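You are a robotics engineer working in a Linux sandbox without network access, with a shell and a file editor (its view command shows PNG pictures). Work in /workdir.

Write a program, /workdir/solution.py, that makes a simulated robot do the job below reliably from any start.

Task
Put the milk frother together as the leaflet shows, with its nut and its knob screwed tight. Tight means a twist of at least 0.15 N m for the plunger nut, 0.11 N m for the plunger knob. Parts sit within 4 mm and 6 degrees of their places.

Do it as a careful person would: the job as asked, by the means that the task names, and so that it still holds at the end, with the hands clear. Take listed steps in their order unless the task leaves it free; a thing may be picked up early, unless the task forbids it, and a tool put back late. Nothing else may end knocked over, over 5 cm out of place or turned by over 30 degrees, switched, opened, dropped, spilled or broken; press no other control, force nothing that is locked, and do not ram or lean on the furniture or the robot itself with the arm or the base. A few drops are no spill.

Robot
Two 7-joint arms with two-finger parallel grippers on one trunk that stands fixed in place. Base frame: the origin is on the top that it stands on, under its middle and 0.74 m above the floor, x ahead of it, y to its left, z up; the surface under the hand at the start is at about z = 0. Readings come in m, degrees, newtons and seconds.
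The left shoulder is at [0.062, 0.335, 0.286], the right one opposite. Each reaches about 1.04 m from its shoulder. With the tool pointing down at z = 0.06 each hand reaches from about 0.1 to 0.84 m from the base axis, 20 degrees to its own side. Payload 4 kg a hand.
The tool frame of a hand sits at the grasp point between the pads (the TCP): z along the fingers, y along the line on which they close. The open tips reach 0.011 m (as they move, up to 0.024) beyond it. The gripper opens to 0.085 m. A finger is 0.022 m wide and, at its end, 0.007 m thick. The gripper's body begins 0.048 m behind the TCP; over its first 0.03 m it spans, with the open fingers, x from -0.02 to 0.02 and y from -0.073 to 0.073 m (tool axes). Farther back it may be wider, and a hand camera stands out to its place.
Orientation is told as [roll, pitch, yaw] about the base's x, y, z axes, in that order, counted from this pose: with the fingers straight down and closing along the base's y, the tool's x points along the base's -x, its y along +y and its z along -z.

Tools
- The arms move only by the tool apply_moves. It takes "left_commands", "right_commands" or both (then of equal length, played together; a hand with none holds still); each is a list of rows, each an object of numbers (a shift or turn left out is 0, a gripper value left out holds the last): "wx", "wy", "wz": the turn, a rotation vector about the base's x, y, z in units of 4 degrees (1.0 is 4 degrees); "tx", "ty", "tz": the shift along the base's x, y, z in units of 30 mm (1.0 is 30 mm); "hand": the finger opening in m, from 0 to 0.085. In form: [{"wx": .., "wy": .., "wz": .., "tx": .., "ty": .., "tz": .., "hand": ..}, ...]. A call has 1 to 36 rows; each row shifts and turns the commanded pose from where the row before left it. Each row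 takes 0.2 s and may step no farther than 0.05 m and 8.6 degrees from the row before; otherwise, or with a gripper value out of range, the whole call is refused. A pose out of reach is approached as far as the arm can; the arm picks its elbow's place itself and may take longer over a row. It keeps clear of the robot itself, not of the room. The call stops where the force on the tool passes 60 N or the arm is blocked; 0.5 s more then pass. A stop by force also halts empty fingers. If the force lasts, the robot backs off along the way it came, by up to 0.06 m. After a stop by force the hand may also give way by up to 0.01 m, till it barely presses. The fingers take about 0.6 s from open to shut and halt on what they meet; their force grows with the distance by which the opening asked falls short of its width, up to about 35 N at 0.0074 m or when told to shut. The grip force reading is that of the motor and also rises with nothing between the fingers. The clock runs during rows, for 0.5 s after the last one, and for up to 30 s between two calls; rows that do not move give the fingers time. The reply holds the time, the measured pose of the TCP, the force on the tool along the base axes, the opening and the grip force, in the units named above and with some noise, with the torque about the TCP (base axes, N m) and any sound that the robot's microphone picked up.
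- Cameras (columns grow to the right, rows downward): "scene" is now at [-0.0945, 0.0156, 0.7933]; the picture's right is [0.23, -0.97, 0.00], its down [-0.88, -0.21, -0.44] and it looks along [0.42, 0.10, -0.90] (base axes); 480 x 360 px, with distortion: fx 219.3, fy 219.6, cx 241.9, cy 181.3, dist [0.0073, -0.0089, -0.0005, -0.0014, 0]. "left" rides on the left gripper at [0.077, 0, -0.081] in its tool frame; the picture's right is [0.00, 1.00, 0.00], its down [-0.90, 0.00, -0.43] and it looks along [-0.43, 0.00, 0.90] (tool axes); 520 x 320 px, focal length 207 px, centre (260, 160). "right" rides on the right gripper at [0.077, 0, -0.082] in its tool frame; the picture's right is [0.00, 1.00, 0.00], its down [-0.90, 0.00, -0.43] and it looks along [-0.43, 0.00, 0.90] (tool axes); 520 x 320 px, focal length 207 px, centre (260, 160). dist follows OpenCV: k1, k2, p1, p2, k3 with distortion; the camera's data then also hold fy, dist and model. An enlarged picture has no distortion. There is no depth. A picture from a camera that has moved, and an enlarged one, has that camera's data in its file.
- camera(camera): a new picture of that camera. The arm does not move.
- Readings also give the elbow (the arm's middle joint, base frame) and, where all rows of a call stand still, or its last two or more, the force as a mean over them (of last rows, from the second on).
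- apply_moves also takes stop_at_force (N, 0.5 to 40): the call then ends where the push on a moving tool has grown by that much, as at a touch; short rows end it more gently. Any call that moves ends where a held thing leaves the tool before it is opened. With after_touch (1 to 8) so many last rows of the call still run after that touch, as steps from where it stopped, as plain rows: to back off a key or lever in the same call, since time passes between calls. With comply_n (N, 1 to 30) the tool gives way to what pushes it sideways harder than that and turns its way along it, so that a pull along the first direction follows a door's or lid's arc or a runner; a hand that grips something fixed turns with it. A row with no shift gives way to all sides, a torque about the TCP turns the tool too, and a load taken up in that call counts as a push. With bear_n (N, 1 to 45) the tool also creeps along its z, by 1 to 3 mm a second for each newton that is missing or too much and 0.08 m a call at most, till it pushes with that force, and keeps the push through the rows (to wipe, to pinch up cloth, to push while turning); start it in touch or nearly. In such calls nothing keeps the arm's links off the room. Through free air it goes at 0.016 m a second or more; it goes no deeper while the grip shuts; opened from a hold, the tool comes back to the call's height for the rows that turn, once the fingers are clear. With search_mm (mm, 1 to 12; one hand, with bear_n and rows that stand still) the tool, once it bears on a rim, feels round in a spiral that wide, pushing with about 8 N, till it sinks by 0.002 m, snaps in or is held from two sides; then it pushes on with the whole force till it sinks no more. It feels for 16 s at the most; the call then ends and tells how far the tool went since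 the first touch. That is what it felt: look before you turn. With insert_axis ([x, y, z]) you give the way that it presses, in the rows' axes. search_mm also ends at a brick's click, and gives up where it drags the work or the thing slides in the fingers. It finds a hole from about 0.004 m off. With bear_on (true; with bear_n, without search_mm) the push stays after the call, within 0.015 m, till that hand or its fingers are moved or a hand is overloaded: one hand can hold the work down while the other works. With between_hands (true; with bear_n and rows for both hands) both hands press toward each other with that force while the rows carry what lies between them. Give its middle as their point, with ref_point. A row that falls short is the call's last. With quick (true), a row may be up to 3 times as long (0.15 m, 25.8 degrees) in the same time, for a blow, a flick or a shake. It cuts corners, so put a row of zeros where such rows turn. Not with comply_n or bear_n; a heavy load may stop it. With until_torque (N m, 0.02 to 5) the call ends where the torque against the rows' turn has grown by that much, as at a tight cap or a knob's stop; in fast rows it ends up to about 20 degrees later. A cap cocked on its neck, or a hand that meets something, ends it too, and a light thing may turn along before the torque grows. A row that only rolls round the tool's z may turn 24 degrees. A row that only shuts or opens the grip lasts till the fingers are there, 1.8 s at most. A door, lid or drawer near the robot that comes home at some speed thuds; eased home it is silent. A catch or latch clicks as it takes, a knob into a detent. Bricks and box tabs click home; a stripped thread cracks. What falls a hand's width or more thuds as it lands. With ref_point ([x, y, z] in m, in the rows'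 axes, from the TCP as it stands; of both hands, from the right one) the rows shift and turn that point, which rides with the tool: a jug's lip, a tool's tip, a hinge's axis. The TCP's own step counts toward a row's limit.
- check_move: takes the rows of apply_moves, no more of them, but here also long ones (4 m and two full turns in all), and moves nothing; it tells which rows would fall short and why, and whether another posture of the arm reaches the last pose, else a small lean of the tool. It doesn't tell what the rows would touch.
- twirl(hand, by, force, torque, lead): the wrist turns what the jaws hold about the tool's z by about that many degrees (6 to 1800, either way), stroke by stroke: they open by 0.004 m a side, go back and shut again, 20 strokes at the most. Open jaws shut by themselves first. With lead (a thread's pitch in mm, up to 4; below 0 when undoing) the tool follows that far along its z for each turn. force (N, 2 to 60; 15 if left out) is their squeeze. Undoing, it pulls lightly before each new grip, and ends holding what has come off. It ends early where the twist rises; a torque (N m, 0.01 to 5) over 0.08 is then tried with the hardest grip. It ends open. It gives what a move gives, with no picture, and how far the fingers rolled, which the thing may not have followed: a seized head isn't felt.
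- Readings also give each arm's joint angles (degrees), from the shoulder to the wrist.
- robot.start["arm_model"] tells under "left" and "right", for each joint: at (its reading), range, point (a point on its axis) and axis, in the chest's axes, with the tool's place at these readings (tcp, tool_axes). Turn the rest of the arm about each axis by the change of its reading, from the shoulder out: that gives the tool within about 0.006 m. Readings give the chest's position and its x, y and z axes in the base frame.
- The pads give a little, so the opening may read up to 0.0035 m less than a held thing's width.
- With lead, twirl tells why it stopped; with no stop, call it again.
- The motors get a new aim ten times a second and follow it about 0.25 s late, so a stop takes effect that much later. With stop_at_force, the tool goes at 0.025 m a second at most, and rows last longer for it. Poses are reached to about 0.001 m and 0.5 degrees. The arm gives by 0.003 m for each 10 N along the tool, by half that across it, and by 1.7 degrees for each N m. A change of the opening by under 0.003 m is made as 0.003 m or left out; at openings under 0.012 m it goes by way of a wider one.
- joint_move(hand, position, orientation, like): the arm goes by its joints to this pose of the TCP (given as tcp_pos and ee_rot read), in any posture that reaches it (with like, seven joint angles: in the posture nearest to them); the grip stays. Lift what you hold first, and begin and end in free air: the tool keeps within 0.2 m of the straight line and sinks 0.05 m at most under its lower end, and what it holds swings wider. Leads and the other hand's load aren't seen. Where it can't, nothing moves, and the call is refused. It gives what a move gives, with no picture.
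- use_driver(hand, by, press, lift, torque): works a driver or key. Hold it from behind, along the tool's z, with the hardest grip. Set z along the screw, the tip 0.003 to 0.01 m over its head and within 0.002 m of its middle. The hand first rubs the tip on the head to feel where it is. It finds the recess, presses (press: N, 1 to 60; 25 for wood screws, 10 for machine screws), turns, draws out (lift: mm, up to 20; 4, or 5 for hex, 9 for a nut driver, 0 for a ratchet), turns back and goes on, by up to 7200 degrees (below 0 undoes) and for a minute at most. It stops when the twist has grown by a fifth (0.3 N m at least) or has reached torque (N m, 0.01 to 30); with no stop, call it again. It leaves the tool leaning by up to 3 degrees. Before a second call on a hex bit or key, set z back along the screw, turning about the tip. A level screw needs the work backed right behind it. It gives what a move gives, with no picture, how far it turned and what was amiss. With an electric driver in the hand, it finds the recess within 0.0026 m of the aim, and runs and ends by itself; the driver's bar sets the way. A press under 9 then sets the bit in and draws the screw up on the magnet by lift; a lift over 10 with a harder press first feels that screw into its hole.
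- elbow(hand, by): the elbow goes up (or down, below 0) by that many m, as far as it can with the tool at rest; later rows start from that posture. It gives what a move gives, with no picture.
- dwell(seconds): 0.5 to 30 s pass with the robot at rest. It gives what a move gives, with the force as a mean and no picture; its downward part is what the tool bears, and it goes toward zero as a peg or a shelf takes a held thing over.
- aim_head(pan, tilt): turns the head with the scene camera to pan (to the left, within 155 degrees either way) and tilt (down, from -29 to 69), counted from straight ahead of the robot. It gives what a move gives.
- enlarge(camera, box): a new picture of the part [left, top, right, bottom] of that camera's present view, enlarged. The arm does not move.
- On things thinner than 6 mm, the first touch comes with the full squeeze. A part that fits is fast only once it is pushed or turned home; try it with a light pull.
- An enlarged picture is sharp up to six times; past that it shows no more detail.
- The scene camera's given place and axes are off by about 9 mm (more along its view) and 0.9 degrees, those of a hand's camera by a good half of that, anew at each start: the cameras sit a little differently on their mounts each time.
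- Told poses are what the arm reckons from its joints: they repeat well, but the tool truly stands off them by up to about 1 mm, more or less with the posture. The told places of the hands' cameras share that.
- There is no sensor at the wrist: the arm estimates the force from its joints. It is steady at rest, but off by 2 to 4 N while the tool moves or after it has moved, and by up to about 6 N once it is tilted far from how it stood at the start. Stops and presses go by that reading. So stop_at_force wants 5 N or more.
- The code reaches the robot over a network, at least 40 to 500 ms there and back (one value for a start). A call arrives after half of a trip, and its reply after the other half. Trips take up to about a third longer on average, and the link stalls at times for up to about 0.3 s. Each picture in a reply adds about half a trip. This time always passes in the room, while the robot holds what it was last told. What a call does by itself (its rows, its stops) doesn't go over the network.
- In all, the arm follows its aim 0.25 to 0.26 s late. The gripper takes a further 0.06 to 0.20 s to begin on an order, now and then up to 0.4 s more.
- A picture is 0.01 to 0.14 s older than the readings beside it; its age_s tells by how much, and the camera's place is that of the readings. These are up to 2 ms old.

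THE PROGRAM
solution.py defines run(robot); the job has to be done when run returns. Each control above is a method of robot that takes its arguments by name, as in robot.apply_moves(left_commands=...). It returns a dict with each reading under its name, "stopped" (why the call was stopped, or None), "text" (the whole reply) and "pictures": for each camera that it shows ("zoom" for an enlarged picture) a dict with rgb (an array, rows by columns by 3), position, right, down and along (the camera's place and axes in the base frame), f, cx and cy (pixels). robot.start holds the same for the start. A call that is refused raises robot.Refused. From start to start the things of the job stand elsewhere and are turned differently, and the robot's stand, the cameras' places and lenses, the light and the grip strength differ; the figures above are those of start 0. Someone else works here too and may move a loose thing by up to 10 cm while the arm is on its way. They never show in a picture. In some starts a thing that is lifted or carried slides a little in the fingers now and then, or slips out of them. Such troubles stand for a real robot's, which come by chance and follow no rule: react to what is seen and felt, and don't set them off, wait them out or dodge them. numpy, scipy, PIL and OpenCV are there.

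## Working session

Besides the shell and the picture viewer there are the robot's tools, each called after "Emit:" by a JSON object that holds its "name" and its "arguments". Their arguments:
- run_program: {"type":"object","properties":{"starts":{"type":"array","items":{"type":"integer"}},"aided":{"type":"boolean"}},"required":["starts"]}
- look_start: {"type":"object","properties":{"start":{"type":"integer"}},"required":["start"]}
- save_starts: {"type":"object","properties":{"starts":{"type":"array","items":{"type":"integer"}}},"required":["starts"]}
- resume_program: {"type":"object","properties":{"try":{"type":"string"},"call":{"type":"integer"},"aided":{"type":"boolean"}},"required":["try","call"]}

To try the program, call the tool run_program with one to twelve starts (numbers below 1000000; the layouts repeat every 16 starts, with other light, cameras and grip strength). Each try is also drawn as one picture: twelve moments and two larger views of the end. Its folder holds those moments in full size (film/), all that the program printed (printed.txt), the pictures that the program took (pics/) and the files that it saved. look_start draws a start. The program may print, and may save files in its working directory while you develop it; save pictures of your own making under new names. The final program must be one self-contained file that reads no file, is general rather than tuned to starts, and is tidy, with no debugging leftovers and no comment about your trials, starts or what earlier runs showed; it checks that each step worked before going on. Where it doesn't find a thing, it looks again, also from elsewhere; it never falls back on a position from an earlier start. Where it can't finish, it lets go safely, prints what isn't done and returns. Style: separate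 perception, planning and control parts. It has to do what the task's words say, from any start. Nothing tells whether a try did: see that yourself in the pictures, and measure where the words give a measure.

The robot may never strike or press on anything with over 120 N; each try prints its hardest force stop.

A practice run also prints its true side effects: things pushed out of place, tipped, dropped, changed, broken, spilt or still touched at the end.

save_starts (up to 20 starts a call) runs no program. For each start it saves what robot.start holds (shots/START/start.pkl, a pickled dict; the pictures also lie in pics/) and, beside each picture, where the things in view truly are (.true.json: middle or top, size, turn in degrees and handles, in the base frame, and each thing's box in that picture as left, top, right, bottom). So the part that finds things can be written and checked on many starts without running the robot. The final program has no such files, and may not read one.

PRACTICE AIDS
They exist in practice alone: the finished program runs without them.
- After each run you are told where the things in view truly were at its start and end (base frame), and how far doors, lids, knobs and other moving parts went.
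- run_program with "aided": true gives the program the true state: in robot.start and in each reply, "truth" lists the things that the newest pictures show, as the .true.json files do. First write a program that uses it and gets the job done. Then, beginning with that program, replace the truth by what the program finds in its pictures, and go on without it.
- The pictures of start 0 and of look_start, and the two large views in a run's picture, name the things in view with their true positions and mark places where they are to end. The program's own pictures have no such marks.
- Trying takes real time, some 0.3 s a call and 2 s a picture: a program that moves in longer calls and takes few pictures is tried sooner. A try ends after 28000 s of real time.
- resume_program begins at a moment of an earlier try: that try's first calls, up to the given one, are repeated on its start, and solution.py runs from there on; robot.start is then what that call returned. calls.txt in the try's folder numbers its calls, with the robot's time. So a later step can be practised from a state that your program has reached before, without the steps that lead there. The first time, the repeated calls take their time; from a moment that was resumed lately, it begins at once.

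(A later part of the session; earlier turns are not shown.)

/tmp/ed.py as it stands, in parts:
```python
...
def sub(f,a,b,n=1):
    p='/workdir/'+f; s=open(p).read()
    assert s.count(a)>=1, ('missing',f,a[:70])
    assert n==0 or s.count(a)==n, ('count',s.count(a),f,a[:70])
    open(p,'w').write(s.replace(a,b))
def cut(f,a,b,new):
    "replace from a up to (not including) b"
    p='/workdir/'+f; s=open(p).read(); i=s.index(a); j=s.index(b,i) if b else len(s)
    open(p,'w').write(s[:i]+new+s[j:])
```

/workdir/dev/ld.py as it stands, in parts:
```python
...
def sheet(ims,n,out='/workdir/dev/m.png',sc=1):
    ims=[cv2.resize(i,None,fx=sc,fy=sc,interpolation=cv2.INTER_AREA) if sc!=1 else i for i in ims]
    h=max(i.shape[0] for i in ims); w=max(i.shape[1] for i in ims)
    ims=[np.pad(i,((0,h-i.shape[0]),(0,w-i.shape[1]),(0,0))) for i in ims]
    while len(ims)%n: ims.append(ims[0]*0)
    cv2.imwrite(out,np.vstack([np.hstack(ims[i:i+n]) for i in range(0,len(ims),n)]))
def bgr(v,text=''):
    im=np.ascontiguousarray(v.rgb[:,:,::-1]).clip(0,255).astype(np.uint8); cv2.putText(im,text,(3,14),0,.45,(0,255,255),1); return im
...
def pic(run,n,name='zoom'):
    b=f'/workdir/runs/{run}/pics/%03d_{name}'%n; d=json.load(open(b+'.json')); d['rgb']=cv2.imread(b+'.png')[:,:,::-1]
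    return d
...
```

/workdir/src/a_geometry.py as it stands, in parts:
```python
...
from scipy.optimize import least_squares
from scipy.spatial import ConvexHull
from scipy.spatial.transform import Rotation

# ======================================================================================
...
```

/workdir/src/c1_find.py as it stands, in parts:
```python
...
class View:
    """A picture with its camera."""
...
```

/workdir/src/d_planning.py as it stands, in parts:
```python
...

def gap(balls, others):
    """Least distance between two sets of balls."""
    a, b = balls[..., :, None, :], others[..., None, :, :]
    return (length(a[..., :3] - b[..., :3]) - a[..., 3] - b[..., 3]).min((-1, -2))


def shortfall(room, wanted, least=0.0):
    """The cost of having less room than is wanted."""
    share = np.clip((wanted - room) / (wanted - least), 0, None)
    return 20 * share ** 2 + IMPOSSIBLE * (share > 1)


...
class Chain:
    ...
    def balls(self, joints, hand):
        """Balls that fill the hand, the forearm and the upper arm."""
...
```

```bash
cd /workdir; cat src/g_job.py
```

```text
# ======================================================================================
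# The job
# ======================================================================================

PITCH = 0.001               # of both threads
NUT_PRESS = 23.0            # on the wheel, so that it holds about 0.22 N m before it slips round
KNOB_PRESS = 20.0
WEDGE_HEIGHT, WEDGE_OPENING = 0.0405, 0.015     # of the TCP over the knob's underside, and of the fingers


class Job:
    def __init__(self, robot):
        self.rig = Rig(robot)
        self.scene, self.planner, self.lookout = self.rig.scene, self.rig.planner, Lookout(self.rig)
        self.arm = self.held = self.grasp = None       # the arm, the part free in its hand, its pose there

    def steps(self):
        """What is to be done, in the leaflet's order."""
        yield 'find the parts', self.find_parts
        yield 'put the plunger into the jug', lambda: self.into_jug(PLUNGER)
        for name in (COARSE, SPACER, FINE, NUT):
            yield f'put the {name} on the rod', lambda name=name: self.onto_rod(name)
        yield 'screw the nut tight', self.screw_nut
        yield 'put the plunger back into the jug', lambda: self.into_jug(LOADED)
        yield 'put the lid on', lambda: self.onto_rod(LID)
        yield 'put the knob on the rod', self.start_knob
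        yield 'screw the knob tight', self.screw_knob

    def find_parts(self):
        for arm in self.rig.arms.values():
            arm.go(shifted(arm.pose, (0.36 - origin(arm.pose)[2]) * UP))
        self.lookout.survey()
        jug = origin(self.lookout.whereabouts(JUG))
        for side in SIDES:
            if side not in self.lookout.sides:
                self.lookout.calibrate(side)
        self.lookout.correct_survey(jug)

    # ---------------------------------------------------------------- Taking and putting down

    def approach(self, name, sides):
        """Bring a hand to where it is ready to take a loose part; return it with its plan."""
        for _ in range(8):
            place = self.lookout.whereabouts(name)
            sides = sides if self.planner.pick(sides, name, place) is not None else SIDES
            plan = self.planner.pick(sides, name, place)
            if plan is None:
                arm = self.lookout.visit(origin(place), TRAVEL_HEIGHT)
                if arm is None:
                    self.lookout.doubt(name)
                elif name in self.scene.things:
                    self.lookout.inspect(arm, name)
                continue
            arm = self.rig.begin(plan, f'reach the {name}')
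            arm.grip(PARTS[name].width + FINGER_ROOM)
            self.lookout.glance(arm.camera, origin(place), 0.3)
            if name not in self.scene.things or length(origin(self.scene.things[name]) - origin(place)) > 0.025:
                continue
            arm.go(plan.stations[1])
            if self.lookout.inspect(arm, name):
                plan = self.planner.pick(sides, name, self.scene.things[name])
                if (plan is not None and plan.side == arm.side and np.abs(plan.joints - arm.joints)[[2, 4, 6]].max() < 45
                        and length(turn_between(arm.pose, plan.stations[1])) < 32
                        and length(origin(arm.pose) - origin(plan.stations[1])) < 0.05):
                    return arm, plan
            arm.go(raised(arm.pose))
        raise Trouble(f'no way was found to take the {name}')

    def take(self, arm, name, place, stations):
        """Shut the hand on a part and lift it."""
        above, ready, tool = stations
        arm.settle(ready, backed(tool, 0.015))
        if arm.touch(tool, 0.003):
            if length(origin(arm.pose) - origin(tool)) > 0.003:
                raise Trouble(f'the hand met something on its way to the {name}')
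            arm.go(backed(arm.pose, 0.001))
        arm.grip(SHUT)
        if not arm.holds(name):
            raise Trouble(f'the hand missed the {name}')
        self.arm, self.held, self.grasp = arm, name, np.linalg.inv(arm.pose) @ place
        self.lookout.forget(name)
        arm.go(ready, above, step=0.015)
        self.check_grasp()

    def check_grasp(self):
        self.grasp = self.lookout.see_grasp(self.arm, self.held, self.grasp)
        if PARTS[self.held].reversible and self.grasp[2, 2] > 0:
            middle = carry(self.grasp, [PARTS[self.held].middle * UP])[0]
            self.grasp = turned(self.grasp, 180 * self.grasp[:3, 0], middle)

    def well_held(self):
        return angle(self.grasp[:3, 2], -UP) <= PARTS[self.held].lean

    def pick(self, name, sides):
        """Take a loose part in one of these hands. If it lies badly for that, it is first stood on the board."""
        for _ in range(5):
            arm, plan = self.approach(name, sides)
            self.take(arm, name, self.scene.things[name], plan.stations)
            if self.well_held() and arm.side in sides:
                return arm
            self.set_down()
        raise Trouble(f'the {name} could not be taken straight')

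    def fetch(self, name):
        return self.pick(name, self.planner.fitters(name) or SIDES)

    def set_down(self, spots=None):
        """Stand the held part on the board."""
        arm, name = self.arm, self.held
        spots = self.planner.free_spots()[0][:12:2] if spots is None else spots
        plan = self.planner.set_down(arm.side, name, self.grasp, spots)
        self.rig.begin(plan, f'put the {name} down')
        tool = plan.stations[1]
        arm.go(shifted(tool, 0.012 * UP), step=0.015)
        arm.touch(shifted(tool, -0.004 * UP))
        self.lookout.know(name, tool @ self.grasp)
        if name == LOADED:
            self.scene.things.pop(PLUNGER, None)
        self.held = None
        arm.withdraw()

    def release(self):
        self.held = None
        self.arm.grip(self.arm.opening + 0.012)

    # ---------------------------------------------------------------- Fitting

    def go_to_jug(self, name):
        """Go to where the camera sees past a held part to the jug; return that pose."""
        for _ in range(4):
            self.rig.begin(self.planner.fitting(self.arm.side, name, self.grasp), f'fit the {name}')
            if name == KNOB:
                tip = origin(self.scene.things[PLUNGER]) + ROD_LENGTH * UP
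                self.arm.wind_to(-WRIST_END)
                self.arm.go(aimed(self.arm.pose, tip, ROD_IN_VIEW))
            if self.lookout.see_jug(self.arm):
                return self.arm.pose
        raise Trouble('the jug does not stay in its place')

    def tool_for(self, foot):
        """The tool pose, turned as little as may be, that has the held part upright at that place."""
        self.check_grasp()
        if not self.well_held():
            raise Trouble(f'the {self.held} has swung in the fingers')
        return pose(foot, axes(UP, (self.arm.pose @ self.grasp)[:3, 0])) @ np.linalg.inv(self.grasp)

    def into_jug(self, name):
        if name not in self.lookout.leads:
            return
        arm = self.fetch(name)
        self.go_to_jug(name)
        floor = origin(self.scene.things[JUG]) + JUG_FLOOR * UP
        tool = self.tool_for(floor)
        arm.settle(shifted(tool, (RIM_HEIGHT + 0.03) * UP), shifted(tool, (RIM_HEIGHT + 0.005) * UP))
        if not arm.touch(shifted(tool, 0.008 * UP), 0.005):
            arm.touch(shifted(tool, -0.006 * UP))
        if origin(arm.pose)[2] > origin(tool)[2] + 0.006 or not arm.holds(name):
            arm.go(raised(arm.pose, name))
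            raise Trouble(f'the {name} did not go down into the jug')
        self.release()
        self.scene.things[PLUNGER] = upright(floor)
        arm.go(raised(arm.pose), aimed(tool, floor + ROD_LENGTH * UP, ROD_IN_VIEW))
        try:
            self.lookout.see_rod_in_jug(arm)
        except Trouble:
            self.lookout.lose(name)
            raise

    def start_on_rod(self):
        """Set the held part's bore over the rod's tip; return the pose from which the rod was seen."""
        arm = self.arm
        outlook = self.go_to_jug(self.held)
        for nudge in [0 * UP, 0 * UP] + [0.0012 * heading(bearing) for bearing in (0, 180, 90, 270)]:
            tip = self.lookout.see_rod_in_jug(arm) + ROD_LENGTH * UP
            tool = self.tool_for(tip + nudge)
            arm.settle(shifted(tool, 0.02 * UP), shifted(tool, 0.003 * UP))
            arm.touch(shifted(tool, -0.009 * UP))
            if origin(arm.pose)[2] < origin(tool)[2] - 0.003:
                return outlook
            arm.go(shifted(tool, 0.02 * UP), outlook)
        raise Trouble(f'the {self.held} does not go onto the rod')

    def onto_rod(self, name):
        """Take a part down the rod as far as the hand can go, and let it slide to its seat."""
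        arm = self.fetch(name)
        outlook = self.start_on_rod()
        start = arm.pose
        if name == LID:
            seat = origin(self.scene.things[JUG]) + (JUG_FLOOR + SEATS[LID]) * UP
            tool = shifted(start, seat - origin(start @ self.grasp))
            if not arm.touch(shifted(tool, 0.012 * UP), 0.005):
                arm.touch(shifted(tool, -0.003 * UP))
        else:
            height = carry(start, [FINGERTIP * UP])[0, 2] - origin(self.scene.things[JUG])[2]
            arm.touch(shifted(start, (RIM_HEIGHT - 0.012 - height) * UP), 0.005)
        self.release()
        arm.go(shifted(start, 0.03 * UP), outlook)
        foot = self.lookout.see_rod_in_jug(arm)
        if not self.lookout.see_on_rod(arm, name, foot, SEATS[name] + NUT_THREAD * (name == NUT)):
            self.lookout.lose(name)
            raise Trouble(f'the {name} is not in its place on the rod')
        self.lookout.lid_on = name == LID

    # ---------------------------------------------------------------- The nut

    def out_of_jug(self, side):
        for _ in range(4):
            plan = self.planner.pick([side], LOADED, self.scene.things[PLUNGER])
            arm = self.rig.begin(plan, 'reach the rod')
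            arm.grip(PARTS[LOADED].width + FINGER_ROOM)
            if self.lookout.see_jug(arm):
                before = origin(self.scene.things[PLUNGER])
                foot = self.lookout.see_rod_in_jug(arm)
                self.take(arm, LOADED, upright(foot), shifted(plan.stations, foot - before))
                self.scene.things.pop(PLUNGER)
                return
        raise Trouble('the jug does not stay in its place')

    def hands_to_plunger(self):
        """Stand the plunger where both hands get at it; return the hand above it and the other hand's plan."""
        for _ in range(4):
            out = LOADED in self.lookout.leads
            pair = self.planner.two_hands(origin(self.lookout.whereabouts(LOADED))) if out else None
            if pair is None:
                side, spot = self.planner.workplace(self.scene.things[LOADED if out else PLUNGER])
                self.pick(LOADED, [side]) if out else self.out_of_jug(side)
                self.set_down(spot[None])
                continue
            before = origin(self.scene.things[LOADED])
            self.rig.begin(pair[1], 'reach the nut')
            top = self.rig.start(self.planner.twirl(pair[0].side, before, past=True), 'reach the rod')
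            self.lookout.glance(top.camera, before, 0.3)
            if LOADED in self.scene.things and self.lookout.inspect(top, LOADED):
                shift = origin(self.scene.things[LOADED]) - before
                if length(shift) < 0.008:
                    return top, replace(pair[1], stations=shifted(pair[1].stations, shift))
        raise Trouble('the plunger could not be stood where both hands get at it')

    def screw_nut(self):
        """One hand holds the nut while the other turns the rod up through it; then the nut is turned tight."""
        top, wrench = self.hands_to_plunger()
        side = self.rig.arms[wrench.side]
        _, ready, at_nut = wrench.stations[:3]
        foot = origin(self.scene.things[LOADED])
        side.grip(PARTS[NUT].width + FINGER_ROOM)
        side.go(ready)
        nut = self.lookout.see_from_side(side, NUT, foot + (SEATS[NUT] + NUT_THREAD / 2) * UP, 0.004, 0.004)
        side.settle(shifted(at_nut, nut - foot - (SEATS[NUT] + NUT_THREAD) * UP))
        side.grip(SHUT)
        if not side.holds(NUT):
            raise Trouble('the hand missed the nut')
        self.run_nut_down(top, side, foot)
        self.turn_nut_tight(top, side, foot)
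        top.withdraw()
        side.go(ready, wrench.stations[0])

    def run_nut_down(self, top, side, foot):
        top.grip(0.016)
        top.wind_to(WRIST_END)
        foot = self.lookout.see_rod(top, foot)
        tool = pose(foot + (ROD_LENGTH - 0.004) * UP, axes(-UP, top.pose[:3, 0]))
        top.settle(backed(tool, 0.04), tool)
        sieve, idle = foot + SEATS[FINE] * UP, 0
        for _ in range(14):
            top.grip(SHUT)
            top.spin(2 * WRIST_END, PITCH * 2 * WRIST_END / 360)
            top.grip(0.016)
            before, sieve = sieve, self.lookout.see_from_side(side, FINE, sieve, 0.002, 0.002)
            idle = idle + 1 if sieve[2] - before[2] < PITCH / 3 else 0
            if idle and self.lookout.nut_gap(side, sieve) < 0.0015:
                if idle == 2:
                    return
            top.wind_to(WRIST_END)
        raise Trouble('the nut does not run down its thread')

    def turn_nut_tight(self, top, side, foot):
        """The rod is pressed down so that the wheel holds on the board, up to a safe twist."""
        top.go(backed(top.pose, 0.045))
        top.grip(SHUT)
        side.touch(shifted(side.pose, -(NUT_THREAD + 0.002) * UP), 0.001)
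        side.grip(PARTS[NUT].width + 0.01)
        foot = self.lookout.see_rod(top, foot)
        top.settle(shifted(pose(foot, top.pose[:3, :3]), (ROD_LENGTH + FINGERTIP + 0.002) * UP))
        start = side.pose
        with top.pressing(NUT_PRESS, top.upthrust()):
            for _ in range(4):
                side.grip(SHUT)
                arc = turned(side.pose, np.linspace(0, -WRENCH_TURN, 7)[:, None] * UP, foot)
                side.move(rows_along(arc))
                side.grip(PARTS[NUT].width + 0.01)
                side.settle(*arc[::-3], start)

    # ---------------------------------------------------------------- The knob

    def start_knob(self):
        arm = self.fetch(KNOB)
        outlook = self.start_on_rod()
        self.held = None
        self.turn_knob(arm)
        arm.go(raised(arm.pose), outlook)
        if self.lookout.see_knob(arm) is None:
            self.lookout.lose(KNOB)
            raise Trouble('the knob is not on the rod')

    def turn_knob(self, arm):
        """One stroke. A light push keeps the plunger from turning along."""
        arm.grip(SHUT)
        arm.sink(0.002)
        arm.wind_to(WRIST_END, -PITCH * 2 * WRIST_END / 360)
        arm.grip(PARTS[KNOB].width + 0.012)

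    def screw_knob(self):
        arm, part = self.arm, PARTS[KNOB]
        self.go_to_jug(KNOB)
        arm.grip(part.width + 0.012)
        knob, heights = self.lookout.see_knob(arm), []
        while knob is not None and len(heights) < 20:
            heights.append(knob[2] - origin(self.scene.things[PLUNGER])[2] - SEATS[KNOB])
            if len(heights) > 3 and heights[-3] - heights[-1] < 0.7 * PITCH and heights[-1] < 0.002:
                self.turn_knob_tight(arm, knob)
                return
            tool = pose(knob + (part.grip - part.reach + FINGERTIP) * UP, axes(-UP, arm.pose[:3, 0]))
            arm.settle(backed(tool, 0.035 * (len(heights) == 1)), tool)
            self.turn_knob(arm)
            knob = self.lookout.see_knob_round(arm, knob)
        raise Trouble('the knob does not run down its thread')

    def turn_knob_tight(self, arm, knob):
        """The fingers wedge on the knob's shoulder and press, so that the wheel holds on the jug's floor."""
        arm.settle(pose(knob + WEDGE_HEIGHT * UP, axes(-UP, arm.pose[:3, 0])))
        unloaded = arm.upthrust()
        arm.grip(WEDGE_OPENING)
        with arm.pressing(KNOB_PRESS, unloaded):
            arm.spin(-45, step=5)
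            arm.grip(PARTS[KNOB].width + 0.012)
        arm.withdraw()

    # ---------------------------------------------------------------- Trouble

    def let_go(self):
        """Put down what is held and take both hands out of the way."""
        name = self.held
        if name is not None and self.arm.holds(name):
            with reported():
                self.set_down()
        for arm in sorted(self.rig.arms.values(), key=lambda arm: -origin(arm.pose)[2]):
            with reported():
                arm.withdraw()
        with reported():
            if self.held is not None:
                self.held = None
                self.lookout.lose(name)
            self.rig.retire()

    def attempt(self, task, step):
        for _ in range(6):
            with reported(f'Trying to {task}: '):
                step()
                return True
            self.let_go()
        return False


@contextmanager
def reported(preface=''):
    try:
        yield
    except Trouble as trouble:
        print(f'{preface}{trouble}')


def run(robot):
    job = Job(robot)
    steps = list(job.steps())
    while steps and job.attempt(*steps[0]):
        del steps[0]
    print('Not done: ' + '; '.join(task for task, _ in steps) if steps else 'The frother is put together.')
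```

```bash
cd /workdir; cat /tmp/ed.py; cat dev/build.sh; cat dev/trace.py; cat dev/ld.py; cat dev/plan_test.py; cat dev/tr.sh; ls dev; ls runs | tail -30; df -h /workdir | tail -1
```

```text
import re,sys
def sub(f,a,b,n=1):
    p='/workdir/'+f; s=open(p).read()
    assert s.count(a)>=1, ('missing',f,a[:70])
    assert n==0 or s.count(a)==n, ('count',s.count(a),f,a[:70])
    open(p,'w').write(s.replace(a,b))
def cut(f,a,b,new):
    "replace from a up to (not including) b"
    p='/workdir/'+f; s=open(p).read(); i=s.index(a); j=s.index(b,i) if b else len(s)
    open(p,'w').write(s[:i]+new+s[j:])
#!/bin/bash
# build solution.py; with "trace" the development trace is appended
cd /workdir; cat src/*.py > solution.py; if [ "$1" = trace ]; then cat dev/trace.py >> solution.py; fi
python -m py_compile solution.py && rm -rf __pycache__; wc -l solution.py


# ---- development trace (never part of the final program)
import time as _time, traceback as _tb, pickle as _pickle
np.set_printoptions(precision=4, suppress=True, linewidth=200)
_TN = {'frother jug': JUG, 'plunger': PLUNGER, 'coarse sieve': COARSE, 'fine sieve': FINE, 'sieve spacer': SPACER,
       'frother lid': LID, 'plunger nut': NUT, 'plunger knob': KNOB}
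_S = dict(n=0, t=0.0, depth=0, truth={}, f=None, pics=[], link=None, seen=set())


def _log(*a):
    if _S['f'] is None:
        _S['f'] = open('trace.txt', 'w')
    print('%4d %6.1f ' % (_S['n'], _S['t']) + '  ' * _S['depth'] + ' '.join(str(x) for x in a), file=_S['f'], flush=True)


def _pose(T):
    return '%s tilt %.1f' % ((origin(T) * 1000).round(1), angle(T[:3, 2], UP))


def _brief(x):
    if isinstance(x, np.ndarray):
        return _pose(x) if x.shape == (4, 4) else str((x * 1000).round(1)) if x.shape == (3,) else 'array%s' % (x.shape,)
    if isinstance(x, (float, np.floating)):
        return '%.4g' % x
    if isinstance(x, (tuple, list)):
        return '(' + ', '.join(_brief(y) for y in x) + ')'
    if isinstance(x, Arm):
        return x.side
    if isinstance(x, Part):
        return next((n for n, p in PARTS.items() if p is x), 'rod end')
    if isinstance(x, Plan):
        return 'Plan(%s %.0f %s%s)' % (x.side, x.cost, x.joints.round(), '' if x.via is None else ' via')
    if isinstance(x, (str, bool, int, np.bool_)) or x is None:
        return str(x)
    return '.'


_call = Link.call


def _traced_call(self, control, **k):
    r = _call(self, control, **k)
    _S['n'] += 1
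    _S['t'] = r.get('time', _S['t'])
    _S['link'] = self
    tr = r.get('truth')
    if tr:
        for t in (tr['things'] if isinstance(tr, dict) else tr):
            if 'yaw' not in t or 'centre' not in t:
                continue
            old = _S['truth'].get(t['name'])
            _S['truth'][t['name']] = t
            if old is None or length(np.array(old['centre']) - t['centre']) > 0.0015 or abs(old['yaw'] - t['yaw']) > 1.5:
                _log('      * truth', t['name'], t['centre'], t['yaw'], t['size'])
    if r.get('stopped') or r.get('sound') or 'sound' in r.get('text', '').lower():
        side = next((s for s in SIDES if s + '_commands' in k), k.get('hand', 'left'))
        _log('   ! stopped:', r.get('stopped'), '| z %.4f' % r[side + '_tcp_pos'][2], 'F', r[side + '_wrist_force'],
             [l for l in r['text'].split('\n') if 'sound' in l.lower()])
    if control == 'enlarge':
        _S['pics'].append((_S['n'], k['camera'], r['pictures']['zoom']))
    return r


Link.call = _traced_call


def _wrap(cls, name, quiet=False):
    f = getattr(cls, name)

    def g(self, *a, **k):
        if not quiet:
            _log('>', name, *[_brief(x) for x in a])
        _S['depth'] += 1
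        t0 = _time.process_time()
        try:
            r = f(self, *a, **k)
        except Trouble as e:
            _log('TROUBLE', e)
            raise
        finally:
            _S['depth'] -= 1
        if isinstance(self, Arm):
            _log('.', name, self.side, *[_brief(x) for x in a[-1:]], '->', _brief(r), '| at', _pose(self.pose), 'open %.4f' % self.opening,
                 'grip', self.reading('grip_force'), 'F', self.reading('wrist_force'), 'Tz', self.reading('torque')[2], 'q', self.joints.round())
        elif r is not None or quiet:
            _log('<', name, *([_brief(x) for x in a] if quiet else []), '->', _brief(r), 'cpu %.1f' % (_time.process_time() - t0))
        return r
    setattr(cls, name, g)


for _n in [n for n in vars(Job) if not n.startswith('_') and n not in ('steps', 'well_held') and callable(getattr(Job, n))]:
    _wrap(Job, _n)
for _n in [n for n in vars(Lookout) if n.startswith(('see_', 'inspect', 'visit', 'lose', 'check_lead', 'calibrate', 'doubt', 'survey', 'glance', 'nut_gap'))]:
    _wrap(Lookout, _n)
for _n in ('go', 'touch', 'swing', 'grip', 'spin', 'upthrust'):
    _wrap(Arm, _n, True)
for _n in ('rest', 'workplace'):
    _wrap(Planner, _n, True)
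_start = Rig.start


def _traced_start(self, plan, task):
    _log('start', task, _brief(plan))
    return _start(self, plan, task)


Rig.start = _traced_start
_glance = Lookout.glance


def _traced_glance(self, *a):
    _glance(self, *a)
    _log('     leads', {n: [(round(float(s), 2), (m[:2] * 1000).round().astype(int).tolist()) for s, m in sorted(l, key=lambda x: -x[0])[:2]]
                        for n, l in self.leads.items()})


Lookout.glance = _traced_glance


def _overlay(view, part, place, score, hidden=None):
    im = np.ascontiguousarray(view.rgb[:, :, ::-1]).clip(0, 255).astype(np.uint8)
    points, _, seen = outline(part, place, view.eye)
    if hidden is not None:
        seen = seen & ~hidden(points)
    for p in view.project(points[seen]):
        if np.abs(p).max() < 5000:
            cv2.circle(im, (int(p[0] * 16), int(p[1] * 16)), 16, (255, 0, 255), -1, cv2.LINE_AA, 4)
    cv2.putText(im, '%d %s %.2f' % (_S['n'], _brief(part), score), (3, 18), 0, .6, (0, 255, 255), 1)
    k = 0
    while (_S['n'], k) in _S['seen']:
        k += 1
    _S['seen'].add((_S['n'], k))
    _S.setdefault('ims', []).append(cv2.resize(im, (390, 240), interpolation=cv2.INTER_AREA))


def _true(name):
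    t = next((t for n, t in _S['truth'].items() if _TN.get(n) == name), None)
    return 'truth centre %s yaw %s' % (t['centre'], t['yaw']) if t else ''


_lying, _held, _standing, _rim = lying_place, held_place, standing_place, fit_rim


def lying_place(view, name, middle):
    place, score = _lying(view, name, middle)
    _log('  lying', name, _pose(place), 'score %.2f' % score, _true(name))
    _overlay(view, PARTS[name], place, score)
    return place, score


def held_place(view, part, place, tool, opening):
    found, score = _held(view, part, place, tool, opening)
    _log('  held', _brief(part), _pose(found), 'in tool', _pose(np.linalg.inv(tool) @ found), 'moved',
         ((origin(found) - origin(place)) * 1000).round(1), 'score %.2f' % score, _true(_brief(part)))
    _overlay(view, part, found, score, behind_fingers(tool, opening, view.eye))
    return found, score


def standing_place(views, part, foot, across, along, hidden=None):
    found, score = _standing(views, part, foot, across, along, hidden)
    _log('  standing', _brief(part), _brief(found), 'moved', _brief(found - foot), 'score %.2f' % score,
         _true(PLUNGER if part is ROD_END else _brief(part)))
    for view in views:
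        _overlay(view, part, upright(found), score, hidden)
    return found, score


def fit_rim(views, middles, play):
    mount, rim, share = _rim(views, middles, play)
    _log('  rim', _brief(rim), 'share %.2f' % share, 'mount', _brief(origin(mount)), _true(JUG))
    return mount, rim, share


_run = run


def run(robot):
    try:
        _run(robot)
    except Exception:
        _log(_tb.format_exc())
        print(_tb.format_exc()[-900:])
    ims = _S.get('ims', [])
    for first in range(0, len(ims), 20):
        page = ims[first:first + 20]
        page += [page[0] * 0] * (-len(page) % 4)
        cv2.imwrite('fits%d.jpg' % (first // 20), np.vstack([np.hstack(page[i:i + 4]) for i in range(0, len(page), 4)]))
    print('calls', _S['n'], 'time', _S['t'], 'cpu %.0f' % _time.process_time())
import glob,pickle,sys,time
exec(''.join(open(f).read() for f in sorted(glob.glob('/workdir/src/[a-g]*.py')))+open('/workdir/dev/stub.py').read())
def recs(pattern='02[14]*'):
    for f in sorted(glob.glob(f'/workdir/runs/{pattern}/rec.pkl')): yield f.split('/')[-2],pickle.load(open(f,'rb'))
def truth_of(r):
    sc=Scene(); use_truth(sc,list(r['truth'].values())); return sc
def sheet(ims,n,out='/workdir/dev/m.png',sc=1):
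    ims=[cv2.resize(i,None,fx=sc,fy=sc,interpolation=cv2.INTER_AREA) if sc!=1 else i for i in ims]
    h=max(i.shape[0] for i in ims); w=max(i.shape[1] for i in ims)
    ims=[np.pad(i,((0,h-i.shape[0]),(0,w-i.shape[1]),(0,0))) for i in ims]
    while len(ims)%n: ims.append(ims[0]*0)
    cv2.imwrite(out,np.vstack([np.hstack(ims[i:i+n]) for i in range(0,len(ims),n)]))
def bgr(v,text=''):
    im=np.ascontiguousarray(v.rgb[:,:,::-1]).clip(0,255).astype(np.uint8); cv2.putText(im,text,(3,14),0,.45,(0,255,255),1); return im
def dots(im,px,c=(255,0,255),r=1):
    for p in np.reshape(px,(-1,2)):
        if np.abs(p).max()<5000: cv2.circle(im,(int(round(p[0]*16)),int(round(p[1]*16))),int(r*16),c,-1,cv2.LINE_AA,4)
def mounts(name,rec):
    import os
    f=f'/tmp/mount_{name}.pkl'
    if os.path.exists(f): return pickle.load(open(f,'rb'))
    M={}
    for side in('left','right'):
        cal=[r for r in rec if r['tag']=='cal' and r['cam']==side]
        if len(cal)<5: continue
        views=[View(r['picture']) for r in cal]; jug=truth_of(cal[0]).things[JUG]; tp=origin(jug)
        mid=[v.slide(sightings(v,JUG,table_grid(tp,.09))[0][1],.115) for v in views]
        m,c,sh=fit_rim(views,mid,np.repeat([5,.6],3)); M[side]=m
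        views=[View(r['picture'],m) for r in cal]
        print(name,side,(origin(m)*1e3).round(1),((c-tp)*1e3).round(1),round(sh,2),[int((handle_bearing(v,c-.105*UP)-np.degrees(np.arctan2(jug[1,0],jug[0,0]))+180)%360-180) for v in [views]])
    pickle.dump(M,open(f,'wb')); return M
import json,re
def pic(run,n,name='zoom'):
    b=f'/workdir/runs/{run}/pics/%03d_{name}'%n; d=json.load(open(b+'.json')); d['rgb']=cv2.imread(b+'.png')[:,:,::-1]
    return d
def first_truth(run):
    T={}
    for l in open(f'/workdir/runs/{run}/trace.txt'):
        m=re.search(r'\* truth (.*?) (\[.*?\]) (\S+) (\[.*\])',l)
        if m and m.group(1) not in T: T[m.group(1)]=dict(name=m.group(1),centre=eval(m.group(2)),yaw=float(m.group(3)),size=eval(m.group(4)))
    return T
exec(open('/workdir/dev/ld.py').read())
sys.path.insert(0,'/workdir/dev'); import fake
HEAD={int(n.split('start')[1])%16:[r for r in rec if r['cam']=='scene'][0]['picture'] for n,rec in recs()}
for k in sys.argv[1:]:
    F=fake.Fake(k); rig=Rig(F); sc=rig.scene; P=rig.planner; use_truth(sc,F.start['truth']); t=time.time(); out=[]
    try:
        for a in rig.arms.values(): a.go(shifted(a.pose,(.36-origin(a.pose)[2])*UP))
        v=View(HEAD.get(int(k),F.start['pictures']['scene'])); b=Board(v); tb=sc.board.place; sc.lay_out(b,Backdrop(v,b),np.r_[[(*a.chain.foot,.13) for a in rig.arms.values()],rig.balls()])
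        sc.board.place=sc.backdrop.place=shifted(b.place,origin(tb)-origin(b.place))
        for s in rig.arms:
            p=P.calibration(s); a=rig.begin(p,'cal'); a.go(*p.stations); out.append('cal %.0f'%p.cost)
        for n in (PLUNGER,COARSE,SPACER,FINE,NUT,LOADED,LID,KNOB):
            if n==LOADED:
                t0=time.time(); sd,spot=P.workplace(sc.things[PLUNGER]); p=P.pick([sd],LOADED,sc.things[PLUNGER]); a=rig.begin(p,'out'); g=np.linalg.inv(p.stations[-1])@sc.things.pop(PLUNGER)
                p2=P.set_down(a.side,LOADED,g,spot[None]); rig.begin(p2,'down'); sc.things[LOADED]=upright(spot)
                top,w=P.two_hands(spot); S=rig.begin(w,'side'); T=rig.start(P.twirl(top.side,spot,True),'top'); S.go(*w.stations[1:]); S.go(w.stations[0])
                out.append('\n     nut: spot %s out %.0f down %.0f top %s %.0f side %.0f %s cpu %.0f\n    '%(((spot-origin(sc.board.place))[:2]@sc.board.place[:2,:2]).round(2),p.cost,p2.cost,top.side,top.cost,w.cost,w.joints.round(),time.time()-t0))
            if n not in sc.things: out.append(n+' unseen'); continue
            fs=P.fitters(n); p=P.pick(fs,n,sc.things[n]) or (out.append('OTHER') or P.pick(SIDES,n,sc.things[n])); a=rig.begin(p,n); g=np.linalg.inv(p.stations[-1])@sc.things.pop(n)
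            if n==KNOB:
                q=P.set_down(a.side,n,g@pose(0*UP,rotation([0,70,0])),P.free_spots()[0][:12:2]); out.append('(down %s)'%(q and '%.0f'%q.cost))
            q=P.fitting(a.side,n,g); rig.begin(q,'fit '+n)
            out.append('%s %s %.0f/%.0f%s'%(n[:6],a.side[0],p.cost,q.cost,' lean %.0f'%angle(g[:3,2],-UP) if angle(g[:3,2],-UP)>1 else ''))
            if n in(PLUNGER,LOADED): sc.things[PLUNGER]=upright(origin(sc.things[JUG])+JUG_FLOOR*UP)
    except Trouble as e: out.append('TROUBLE '+str(e))
    print(k,' | '.join(out),'cpu %.0f'%(time.time()-t),'t',round(F.t),'MB',__import__('resource').getrusage(0).ru_maxrss>>10,flush=True)
#!/bin/bash
# dev/tr.sh RUN FROM TO [pattern]: compact view of a trace
awk -v a=${2:-0} -v b=${3:-99999} '$1>=a && $1<=b' runs/$1/trace.txt | grep -vE "leads|> (glance|check_grasp|see_grasp|see_rod|see_jug|see_from|tool_for|release|inspect|nut_gap|see_on)|< (see_rod|see_grasp|tool_for|see_jug|go_to|pick|see_from|inspect)" | grep -E "${4:-.}" | sed -E 's/ +/ /g; s/\[ /[/g; s/ \]/]/g; s/-> None //; s/stopped in row ([0-9]+) .*as the tool got/row \1 force/; s/\.([],\ ])/\1/g' | cut -c1-${W:-190}
build.sh
data_run.py
dbg_plan.py
dry.py
exp_head.py
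fake.py
ld.py
leadstat.py
lib0.py
m.png
m2.png
m3.png
mont.py
moved.py
ortho.py
plan_test.py
recm.py
sheet.py
sheet0.png
sheet1.png
stub.py
su.py
t1.py
tight.py
tr.sh
trace.py
x.sh
024_start29
024_start31
025_start20
026_start20
026_start23
026_start26
026_start27
026_start29
027_start3
027_start4
028_start32
028_start33
028_start34
028_start36
028_start37
028_start38
028_start39
028_start41
029_start32
029_start35
029_start36
029_start37
029_start40
029_start41
029_start42
029_start43
029_start44
029_start45
029_start46
029_start47
/dev/vda        252G  2.6G   79G   4% /
```

```bash
cd /workdir; cp -r src /tmp/src_029; cat > /tmp/e1.py <<'EOF'
exec(open('/tmp/ed.py').read())
sub('src/a_geometry.py', "from scipy.spatial import ConvexHull\n", "from scipy.spatial import ConvexHull\nfrom scipy.spatial.distance import cdist\n")
cut('src/d_planning.py', "def gap(balls, others):", "def shortfall", '''def gap(balls, others):
    """Least distance from each set of balls to the others."""
    row = balls.reshape(-1, 4)
    pieces = np.array_split(row, 1 + len(row) * len(others) // 500_000)
    nearest = np.concatenate([(cdist(piece[:, :3], others[:, :3]) - others[:, 3]).min(1) for piece in pieces])
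    return (nearest - row[:, 3]).reshape(balls.shape[:-1]).min(-1)


''')
EOF
python /tmp/e1.py; dev/build.sh; cat dev/stub.py; cat dev/fake.py | head -60; time python dev/plan_test.py 8 10; grep -n "lying coarse" runs/029_start32/trace.txt | head -20; cat dev/moved.py; python dev/moved.py '02[6-9]*'
```

```text
1939 solution.py
import pickle
np.set_printoptions(precision=4,suppress=True,linewidth=160)
TN={'frother jug':JUG,'plunger':PLUNGER,'coarse sieve':COARSE,'fine sieve':FINE,'sieve spacer':SPACER,'frother lid':LID,'plunger nut':NUT,'plunger knob':KNOB}
class TBoard:
    def __init__(s,t): s.place=pose(np.array(t['centre'])*FLAT,rotation(t['yaw']*UP)); s.half_size=np.array([.23,.105])
    def corners(s,margin): return carry(s.place,[(a*(.23+margin),b*(.105+margin),0) for a in(-1,1) for b in(-1,1)])
class TClutter:
    def __init__(s,t): s.place=pose(np.array(t['centre'])*FLAT,rotation(t['yaw']*UP))
    def depth(s,P):
        l=(P[...,:3]-origin(s.place))@s.place[:3,:2]; return -outside_box(np.abs(l-[0,.2])-[.21,.2965])
def true_place(t):
    n=TN[t['name']]; c=np.array(t['centre'],float)
    if n==JUG: return pose(c-.019*heading(t['yaw']+90.)-.0525*UP,rotation((t['yaw']+90)*UP))
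    return pose(c-PARTS[n].height/2*UP,np.eye(3))
def use_truth(scene,truth):
    for t in truth['things'] if isinstance(truth,dict) else truth:
        if t['name'] in TN: scene.things[TN[t['name']]]=true_place(t)
        elif t['name']=='green board': scene.board=TBoard(t)
        elif t['name']=='frother leaflet': scene.backdrop=TClutter(t)
"""kinematic stand-in robot for dry runs: python dev/fake.py START"""
import sys,json,pickle,time,numpy as np,importlib.util
sp=importlib.util.spec_from_file_location('sol','/workdir/solution.py'); S=importlib.util.module_from_spec(sp); sp.loader.exec_module(S)
class Fake:
    class Refused(Exception): pass
    def __init__(s,k):
        s.start=pickle.load(open(f'/workdir/shots/{k}/start.pkl','rb')); T={}
        for c in('scene','left','right'): T.update({t['name']:t for t in json.load(open(f'/workdir/shots/{k}/pics/000_{c}.true.json'))['things']})
        s.start['truth']=list(T.values()); s.ch={h:S.Chain(s.start,h) for h in('left','right')}; s.q={h:np.array(s.start[h+'_joint angles']) for h in s.ch}; s.t=0; s.o={h:.085 for h in s.ch}
    def rep(s):
        d={'stopped':None,'time':round(s.t,1),'truth':s.start['truth'],'pictures':{'zoom':s.start['pictures']['left']}}
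        for h in s.q:
            T=s.ch[h].forward(s.q[h])[0]
            d.update({h+'_tcp_pos':T[:3,3],h+'_ee_rot':S.Rotation.from_matrix(T[:3,:3]@S.TOOL_DOWN).as_euler('xyz',degrees=True),h+'_joint angles':s.q[h].round(1),h+'_opening':s.o[h],h+'_grip_force':0,h+'_wrist_force':[0,0,0],h+'_torque':[0,0,0]})
        return d
    def apply_moves(s,**k):
        for h in s.q:
            if h+'_commands' in k:
                T=s.ch[h].forward(s.q[h])[0]; n=len(k[h+'_commands'])
                for w in k[h+'_commands']:
                    T=S.pose(T[:3,3]+.03*np.array([w.get(a,0) for a in('tx','ty','tz')]),S.rotation(4.*np.array([w.get(a,0) for a in('wx','wy','wz')]))@T[:3,:3]); s.o[h]=w.get('hand',s.o[h])
                    s.q[h],ok=s.ch[h].inverse(T,s.q[h],6)
                    if not ok or s.ch[h].slack(s.q[h])<0: print('!!! LIMIT',h,s.q[h].round())
        s.t+=.2*n+.8; return s.rep()
    def joint_move(s,hand,position,orientation,like): s.t+=np.abs(like-s.q[hand]).max()/17+1; s.q[hand]=np.array(like); return s.rep()
    def __getattr__(s,n): return lambda **k:s.rep()
if __name__=='__main__':
    for k in sys.argv[1:]:
        t=time.time(); print('=== start',k); S.run(Fake(k)); print('cpu',time.time()-t)
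8 cal 6 | cal 8 | plunge r 2/1 | coarse r 6/2 lean 10 | spacer r 2/2 | fine s l 5/6 | nut l 7/2 | 
     nut: spot [-0.09 -0.06] out 1 down 1 top right 15 side 3 [-35.  39.   0.  93. -29. 100. -25.] cpu 12
     | plunge l 3/0 | lid r 1/2 | (down 29) | knob l 5/6 cpu 23 t 138 MB 237
10 cal 10 | cal 9 | plunge l 3/2 | coarse l 3/2 | spacer l 3/2 | fine s l 2/2 | nut r 11/2 | 
     nut: spot [-0.03 -0.06] out 3 down 3 top right 8 side 8 [-45.  45. -25.  85. -13. 102. -33.] cpu 5
     | plunge l 5/2 | lid r 1/3 | (down 53) | knob r 2/3 cpu 16 t 146 MB 237
174:  78  126.4               lying coarse sieve [481.7 314.2  10. ] tilt 0.0 score 0.68 truth centre [0.483, 0.313, 0.016] yaw -135.0
228:  97  157.9               lying coarse sieve [126.3 240.7   8.6] tilt 14.3 score 0.41 truth centre [0.121, 0.246, 0.006] yaw -16.0
241: 104  178.9               lying coarse sieve [118.7 247.8   0.2] tilt 2.9 score 0.42 truth centre [0.121, 0.246, 0.006] yaw -16.0
254: 111  190.7               lying coarse sieve [116.8 253.5   0. ] tilt 0.0 score 0.44 truth centre [0.121, 0.246, 0.006] yaw -16.0
286: 124  208.7               lying coarse sieve [122.7 242.6   8.3] tilt 13.6 score 0.40 truth centre [0.121, 0.247, 0.006] yaw -16.0
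296: 128  213.9               lying coarse sieve [121.7 247.9  10. ] tilt 0.0 score 0.49 truth centre [0.121, 0.247, 0.006] yaw -16.0
305: 133  220.8               lying coarse sieve [123.1 242.2   8.6] tilt 15.3 score 0.41 truth centre [0.121, 0.247, 0.006] yaw -16.0
315: 137  226.1               lying coarse sieve [122.  247.9  10. ] tilt 0.0 score 0.49 truth centre [0.121, 0.247, 0.006] yaw -16.0
324: 142  233.0               lying coarse sieve [129.1 231.2  18.4] tilt 15.0 score 0.42 truth centre [0.121, 0.247, 0.006] yaw -16.0
337: 149  245.3               lying coarse sieve [121.9 243.9  10. ] tilt 0.0 score 0.53 truth centre [0.121, 0.247, 0.006] yaw -16.0
350: 156  257.7               lying coarse sieve [129.1 230.8  18.5] tilt 14.9 score 0.42 truth centre [0.121, 0.247, 0.006] yaw -16.0
363: 163  270.3               lying coarse sieve [122.  243.9  10. ] tilt 0.0 score 0.49 truth centre [0.121, 0.247, 0.006] yaw -16.0
392: 172  285.3               lying coarse sieve [129.4 230.7  18.4] tilt 16.1 score 0.42 truth centre [0.121, 0.247, 0.006] yaw -16.0
413: 183  306.4               lying coarse sieve [130.4 230.7  18.3] tilt 14.3 score 0.44 truth centre [0.121, 0.247, 0.006] yaw -16.0
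434: 194  327.3               lying coarse sieve [129.6 229.4  18.3] tilt 15.5 score 0.44 truth centre [0.121, 0.247, 0.006] yaw -16.0
455: 205  347.6               lying coarse sieve [124.9 241.9   8.2] tilt 14.7 score 0.38 truth centre [0.121, 0.247, 0.006] yaw -16.0
456: 205  347.6               lying coarse sieve [153.  238.8  18.3] tilt 13.7 score 0.29 truth centre [0.121, 0.247, 0.006] yaw -16.0
457: 205  347.6               lying coarse sieve [120.6 246.7   0. ] tilt 0.0 score 0.39 truth centre [0.121, 0.247, 0.006] yaw -16.0
475: 212  355.1                 lying coarse sieve [119.7 250.1   0.2] tilt 11.8 score 0.51 truth centre [0.121, 0.247, 0.006] yaw -16.0
484: 217  363.0               lying coarse sieve [124.  238.3   8.7] tilt 14.9 score 0.39 truth centre [0.121, 0.247, 0.006] yaw -16.0
"""jumps of things in aided traces that are not in the hand"""
import re,sys,glob,numpy as np
for f in sorted(sum((glob.glob(f'/workdir/runs/{p}/trace.txt') for p in sys.argv[1:]),[])):
    P={};last='';step=''
    for l in open(f):
        if '> attempt' in l: step=l.split('attempt')[1].strip(' .\n')
        m=re.search(r'\* truth (.*?) \[(.*?)\] (\S+)',l)
        if m:
            n=m.group(1); p=np.array(eval(m.group(2)))
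            if n in P and 0.03<np.linalg.norm((p-P[n])[:2]) and abs(p[2]-P[n][2])<0.013 and (p[2]<0.03 or n=='frother jug' or (n=='plunger' and p[2]<.095)):
                print(f.split('/')[-2],l.split()[0],n,P[n],p,'|',step,'|',last[:90])
            P[n]=p
        elif ' . ' in l[:40]: last=re.sub(' +',' ',l[12:]).strip()
028_start33 116 sieve spacer [0.352 0.041 0.006] [0.344 0.12  0.006] | put the spacer on the rod | . go left [354.7 41.6 111. ] tilt 180.0 -> None | at [354. 41.6 111.5] tilt 179.9 open 0.0
028_start36 67 coarse sieve [0.483 0.243 0.016] [0.419 0.23  0.016] | put the coarse sieve on the rod | . go left [489.5 241.5 124. ] tilt 180.0 -> None | at [489.9 241.5 124.2] tilt 179.8 open 
029_start36 410 plunger knob [ 0.137 -0.082  0.013] [ 0.051 -0.095  0.013] | put the knob on the rod | . go left [137.4 -83.1 113. ] tilt 180.0 -> None | at [137.1 -82. 112.4] tilt 179.8 open 0
029_start41 91 frother lid [0.254 0.019 0.024] [0.217 0.044 0.024] | put the spacer on the rod | > glance . [280.2 -42.8 0. ] 0.3
029_start41 92 frother lid [0.217 0.044 0.024] [0.185 0.066 0.024] | put the spacer on the rod | . go right [280.2 -42.8 111. ] tilt 180.0 -> None | at [280. -42.5 111.5] tilt 179.7 open 
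029_start44 87 sieve spacer [0.205 0.098 0.016] [0.264 0.113 0.016] | put the spacer on the rod | . go right [210. 97. 121.] tilt 180.0 -> None | at [209.8 96.3 120.6] tilt 179.7 open 0.03
real	0m40.438s
user	0m39.942s
sys	0m0.396s
```

```bash
cd /workdir; cat > /tmp/v.py <<'EOF'
exec(open('/workdir/dev/ld.py').read())
ims=[bgr(View(pic('029_start32',n)),str(n)) for n in (78,97,104,111,128,142)]
sheet(ims,3)
EOF
python /tmp/v.py
```

```text
Traceback (most recent call last):
  File "/tmp/v.py", line 2, in <module>
    ims=[bgr(View(pic('029_start32',n)),str(n)) for n in (78,97,104,111,128,142)]
                  ~~~^^^^^^^^^^^^^^^^^
  File "<string>", line 34, in pic
FileNotFoundError: [Errno 2] No such file or directory: '/workdir/runs/029_start32/pics/078_zoom.json'
```

View /workdir/dev/m.png

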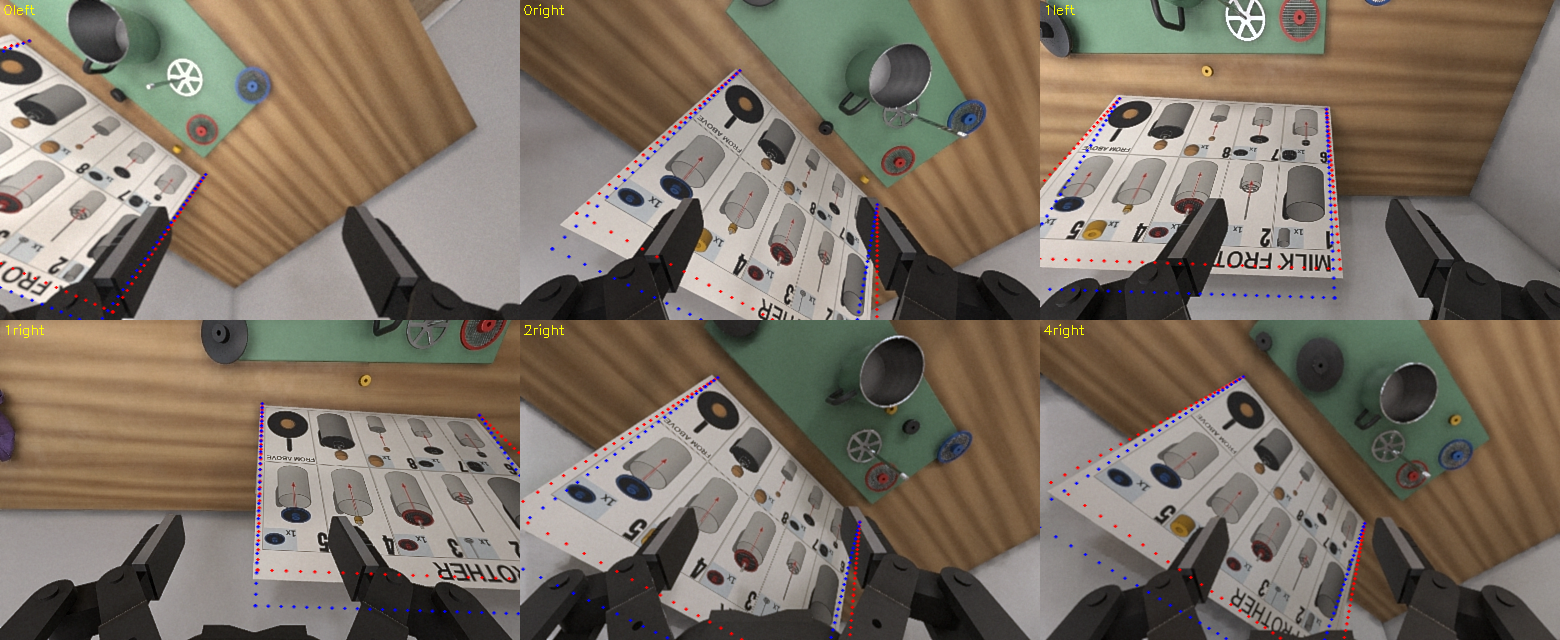

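```bash
cd /workdir; ls runs/029_start32/pics | grep png | tr '\n' ' ' | cut -c1-1200; echo; sed -n 70,100p runs/029_start32/calls.txt | cut -c1-140; cat runs/029_start32/pics/030_zoom.json
```

```text
000_left.png 000_right.png 000_scene.png 003_zoom.png 004_zoom.png 005_zoom.png 006_zoom.png 012_zoom.png 014_zoom.png 016_zoom.png 019_zoom.png 021_zoom.png 023_zoom.png 029_zoom.png 031_zoom.png 033_zoom.png 036_zoom.png 038_zoom.png 040_zoom.png 045_zoom.png 048_zoom.png 058_zoom.png 059_zoom.png 060_zoom.png 067_zoom.png 069_zoom.png 077_zoom.png 079_zoom.png 080_zoom.png 089_zoom.png 093_zoom.png 095_zoom.png 104_zoom.png 108_zoom.png 109_zoom.png 111_zoom.png 116_zoom.png 118_zoom.png 125_zoom.png 127_zoom.png 133_zoom.png 135_zoom.png 148_zoom.png 150_zoom.png 153_zoom.png 154_zoom.png 158_zoom.png 160_zoom.png 163_zoom.png 164_zoom.png 168_zoom.png 170_zoom.png 176_zoom.png 178_zoom.png 184_zoom.png 186_zoom.png 191_zoom.png 194_zoom.png 201_zoom.png 204_zoom.png 209_zoom.png 214_zoom.png 216_zoom.png 222_zoom.png 226_zoom.png 228_zoom.png 234_zoom.png 238_zoom.png 240_zoom.png 242_zoom.png 243_zoom.png 244_zoom.png 247_zoom.png 248_zoom.png 251_zoom.png 253_zoom.png 261_zoom.png 263_zoom.png 268_zoom.png 270_zoom.png 282_zoom.png 284_zoom.png 

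70 115.7 s apply_moves
71 116.6 s apply_moves
72 118.6 s apply_moves
73 118.7 s enlarge
74 123.2 s joint_move
75 124.4 s apply_moves
76 124.4 s enlarge
77 126.4 s apply_moves
78 126.5 s enlarge
79 129.9 s apply_moves
80 130.9 s apply_moves
81 131.8 s apply_moves
82 133.6 s apply_moves
83 134.8 s apply_moves
84 138.3 s apply_moves
85 138.4 s enlarge
86 141.6 s joint_move
87 143.3 s joint_move
88 144.5 s apply_moves
89 144.9 s enlarge
90 145.7 s enlarge
91 146.5 s enlarge
92 150.4 s joint_move
93 154.6 s joint_move
94 155.8 s apply_moves
95 155.8 s enlarge
96 157.9 s apply_moves
97 158.0 s enlarge
98 160.5 s apply_moves
99 164.3 s joint_move
100 175.1 s joint_movecat: runs/029_start32/pics/030_zoom.json: No such file or directory
```

```bash
cd /workdir; cat >> dev/ld.py <<'EOF'
def zoom(run,call):
    calls=[int(l.split()[0]) for l in open(f'/workdir/runs/{run}/calls.txt') if l.split()[-1]=='enlarge']
    pics=sorted(int(f.split('/')[-1].split('_')[0]) for f in glob.glob(f'/workdir/runs/{run}/pics/*_zoom.json'))
    return pic(run,pics[calls.index(call)])
def trace(run): return open(f'/workdir/runs/{run}/trace.txt').read().split('\n')
def vec(s): return np.array(s.split(),float)/1000
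EOF
cat > /tmp/v.py <<'EOF'
exec(open('/workdir/dev/ld.py').read())
ims=[bgr(View(zoom('029_start32',n)),str(n)) for n in (78,97,104,111,128,142)]
sheet(ims,3)
print({k:v for k,v in zoom('029_start32',97).items() if k!='rgb'})
EOF
python /tmp/v.py; grep -n "rim " runs/029_start32/trace.txt | head -3
```

```text
{'position': [0.2535, 0.123, 0.1218], 'right': [-0.7061, -0.7081, -0.0017], 'down': [-0.3486, 0.3455, 0.8713], 'along': [-0.6165, 0.6158, -0.4907], 'f': 632.1, 'cx': 229.9, 'cy': 196.2, 'age_s': 0.041}
36:  20   27.7         rim [314.2 220.3 115. ] share 0.66 mount [-2.6 -1.5  1.8] truth centre [0.329, 0.206, 0.063] yaw -135.0
51:  34   54.8         rim [315.3 218.5 115. ] share 0.72 mount [ 2.1 -3.   1.3] truth centre [0.329, 0.206, 0.063] yaw -135.0
91:  49   80.2           rim [314.2 220.1 115. ] share 1.00 mount [ 0.  0. -0.] truth centre [0.329, 0.206, 0.063] yaw -135.0
```

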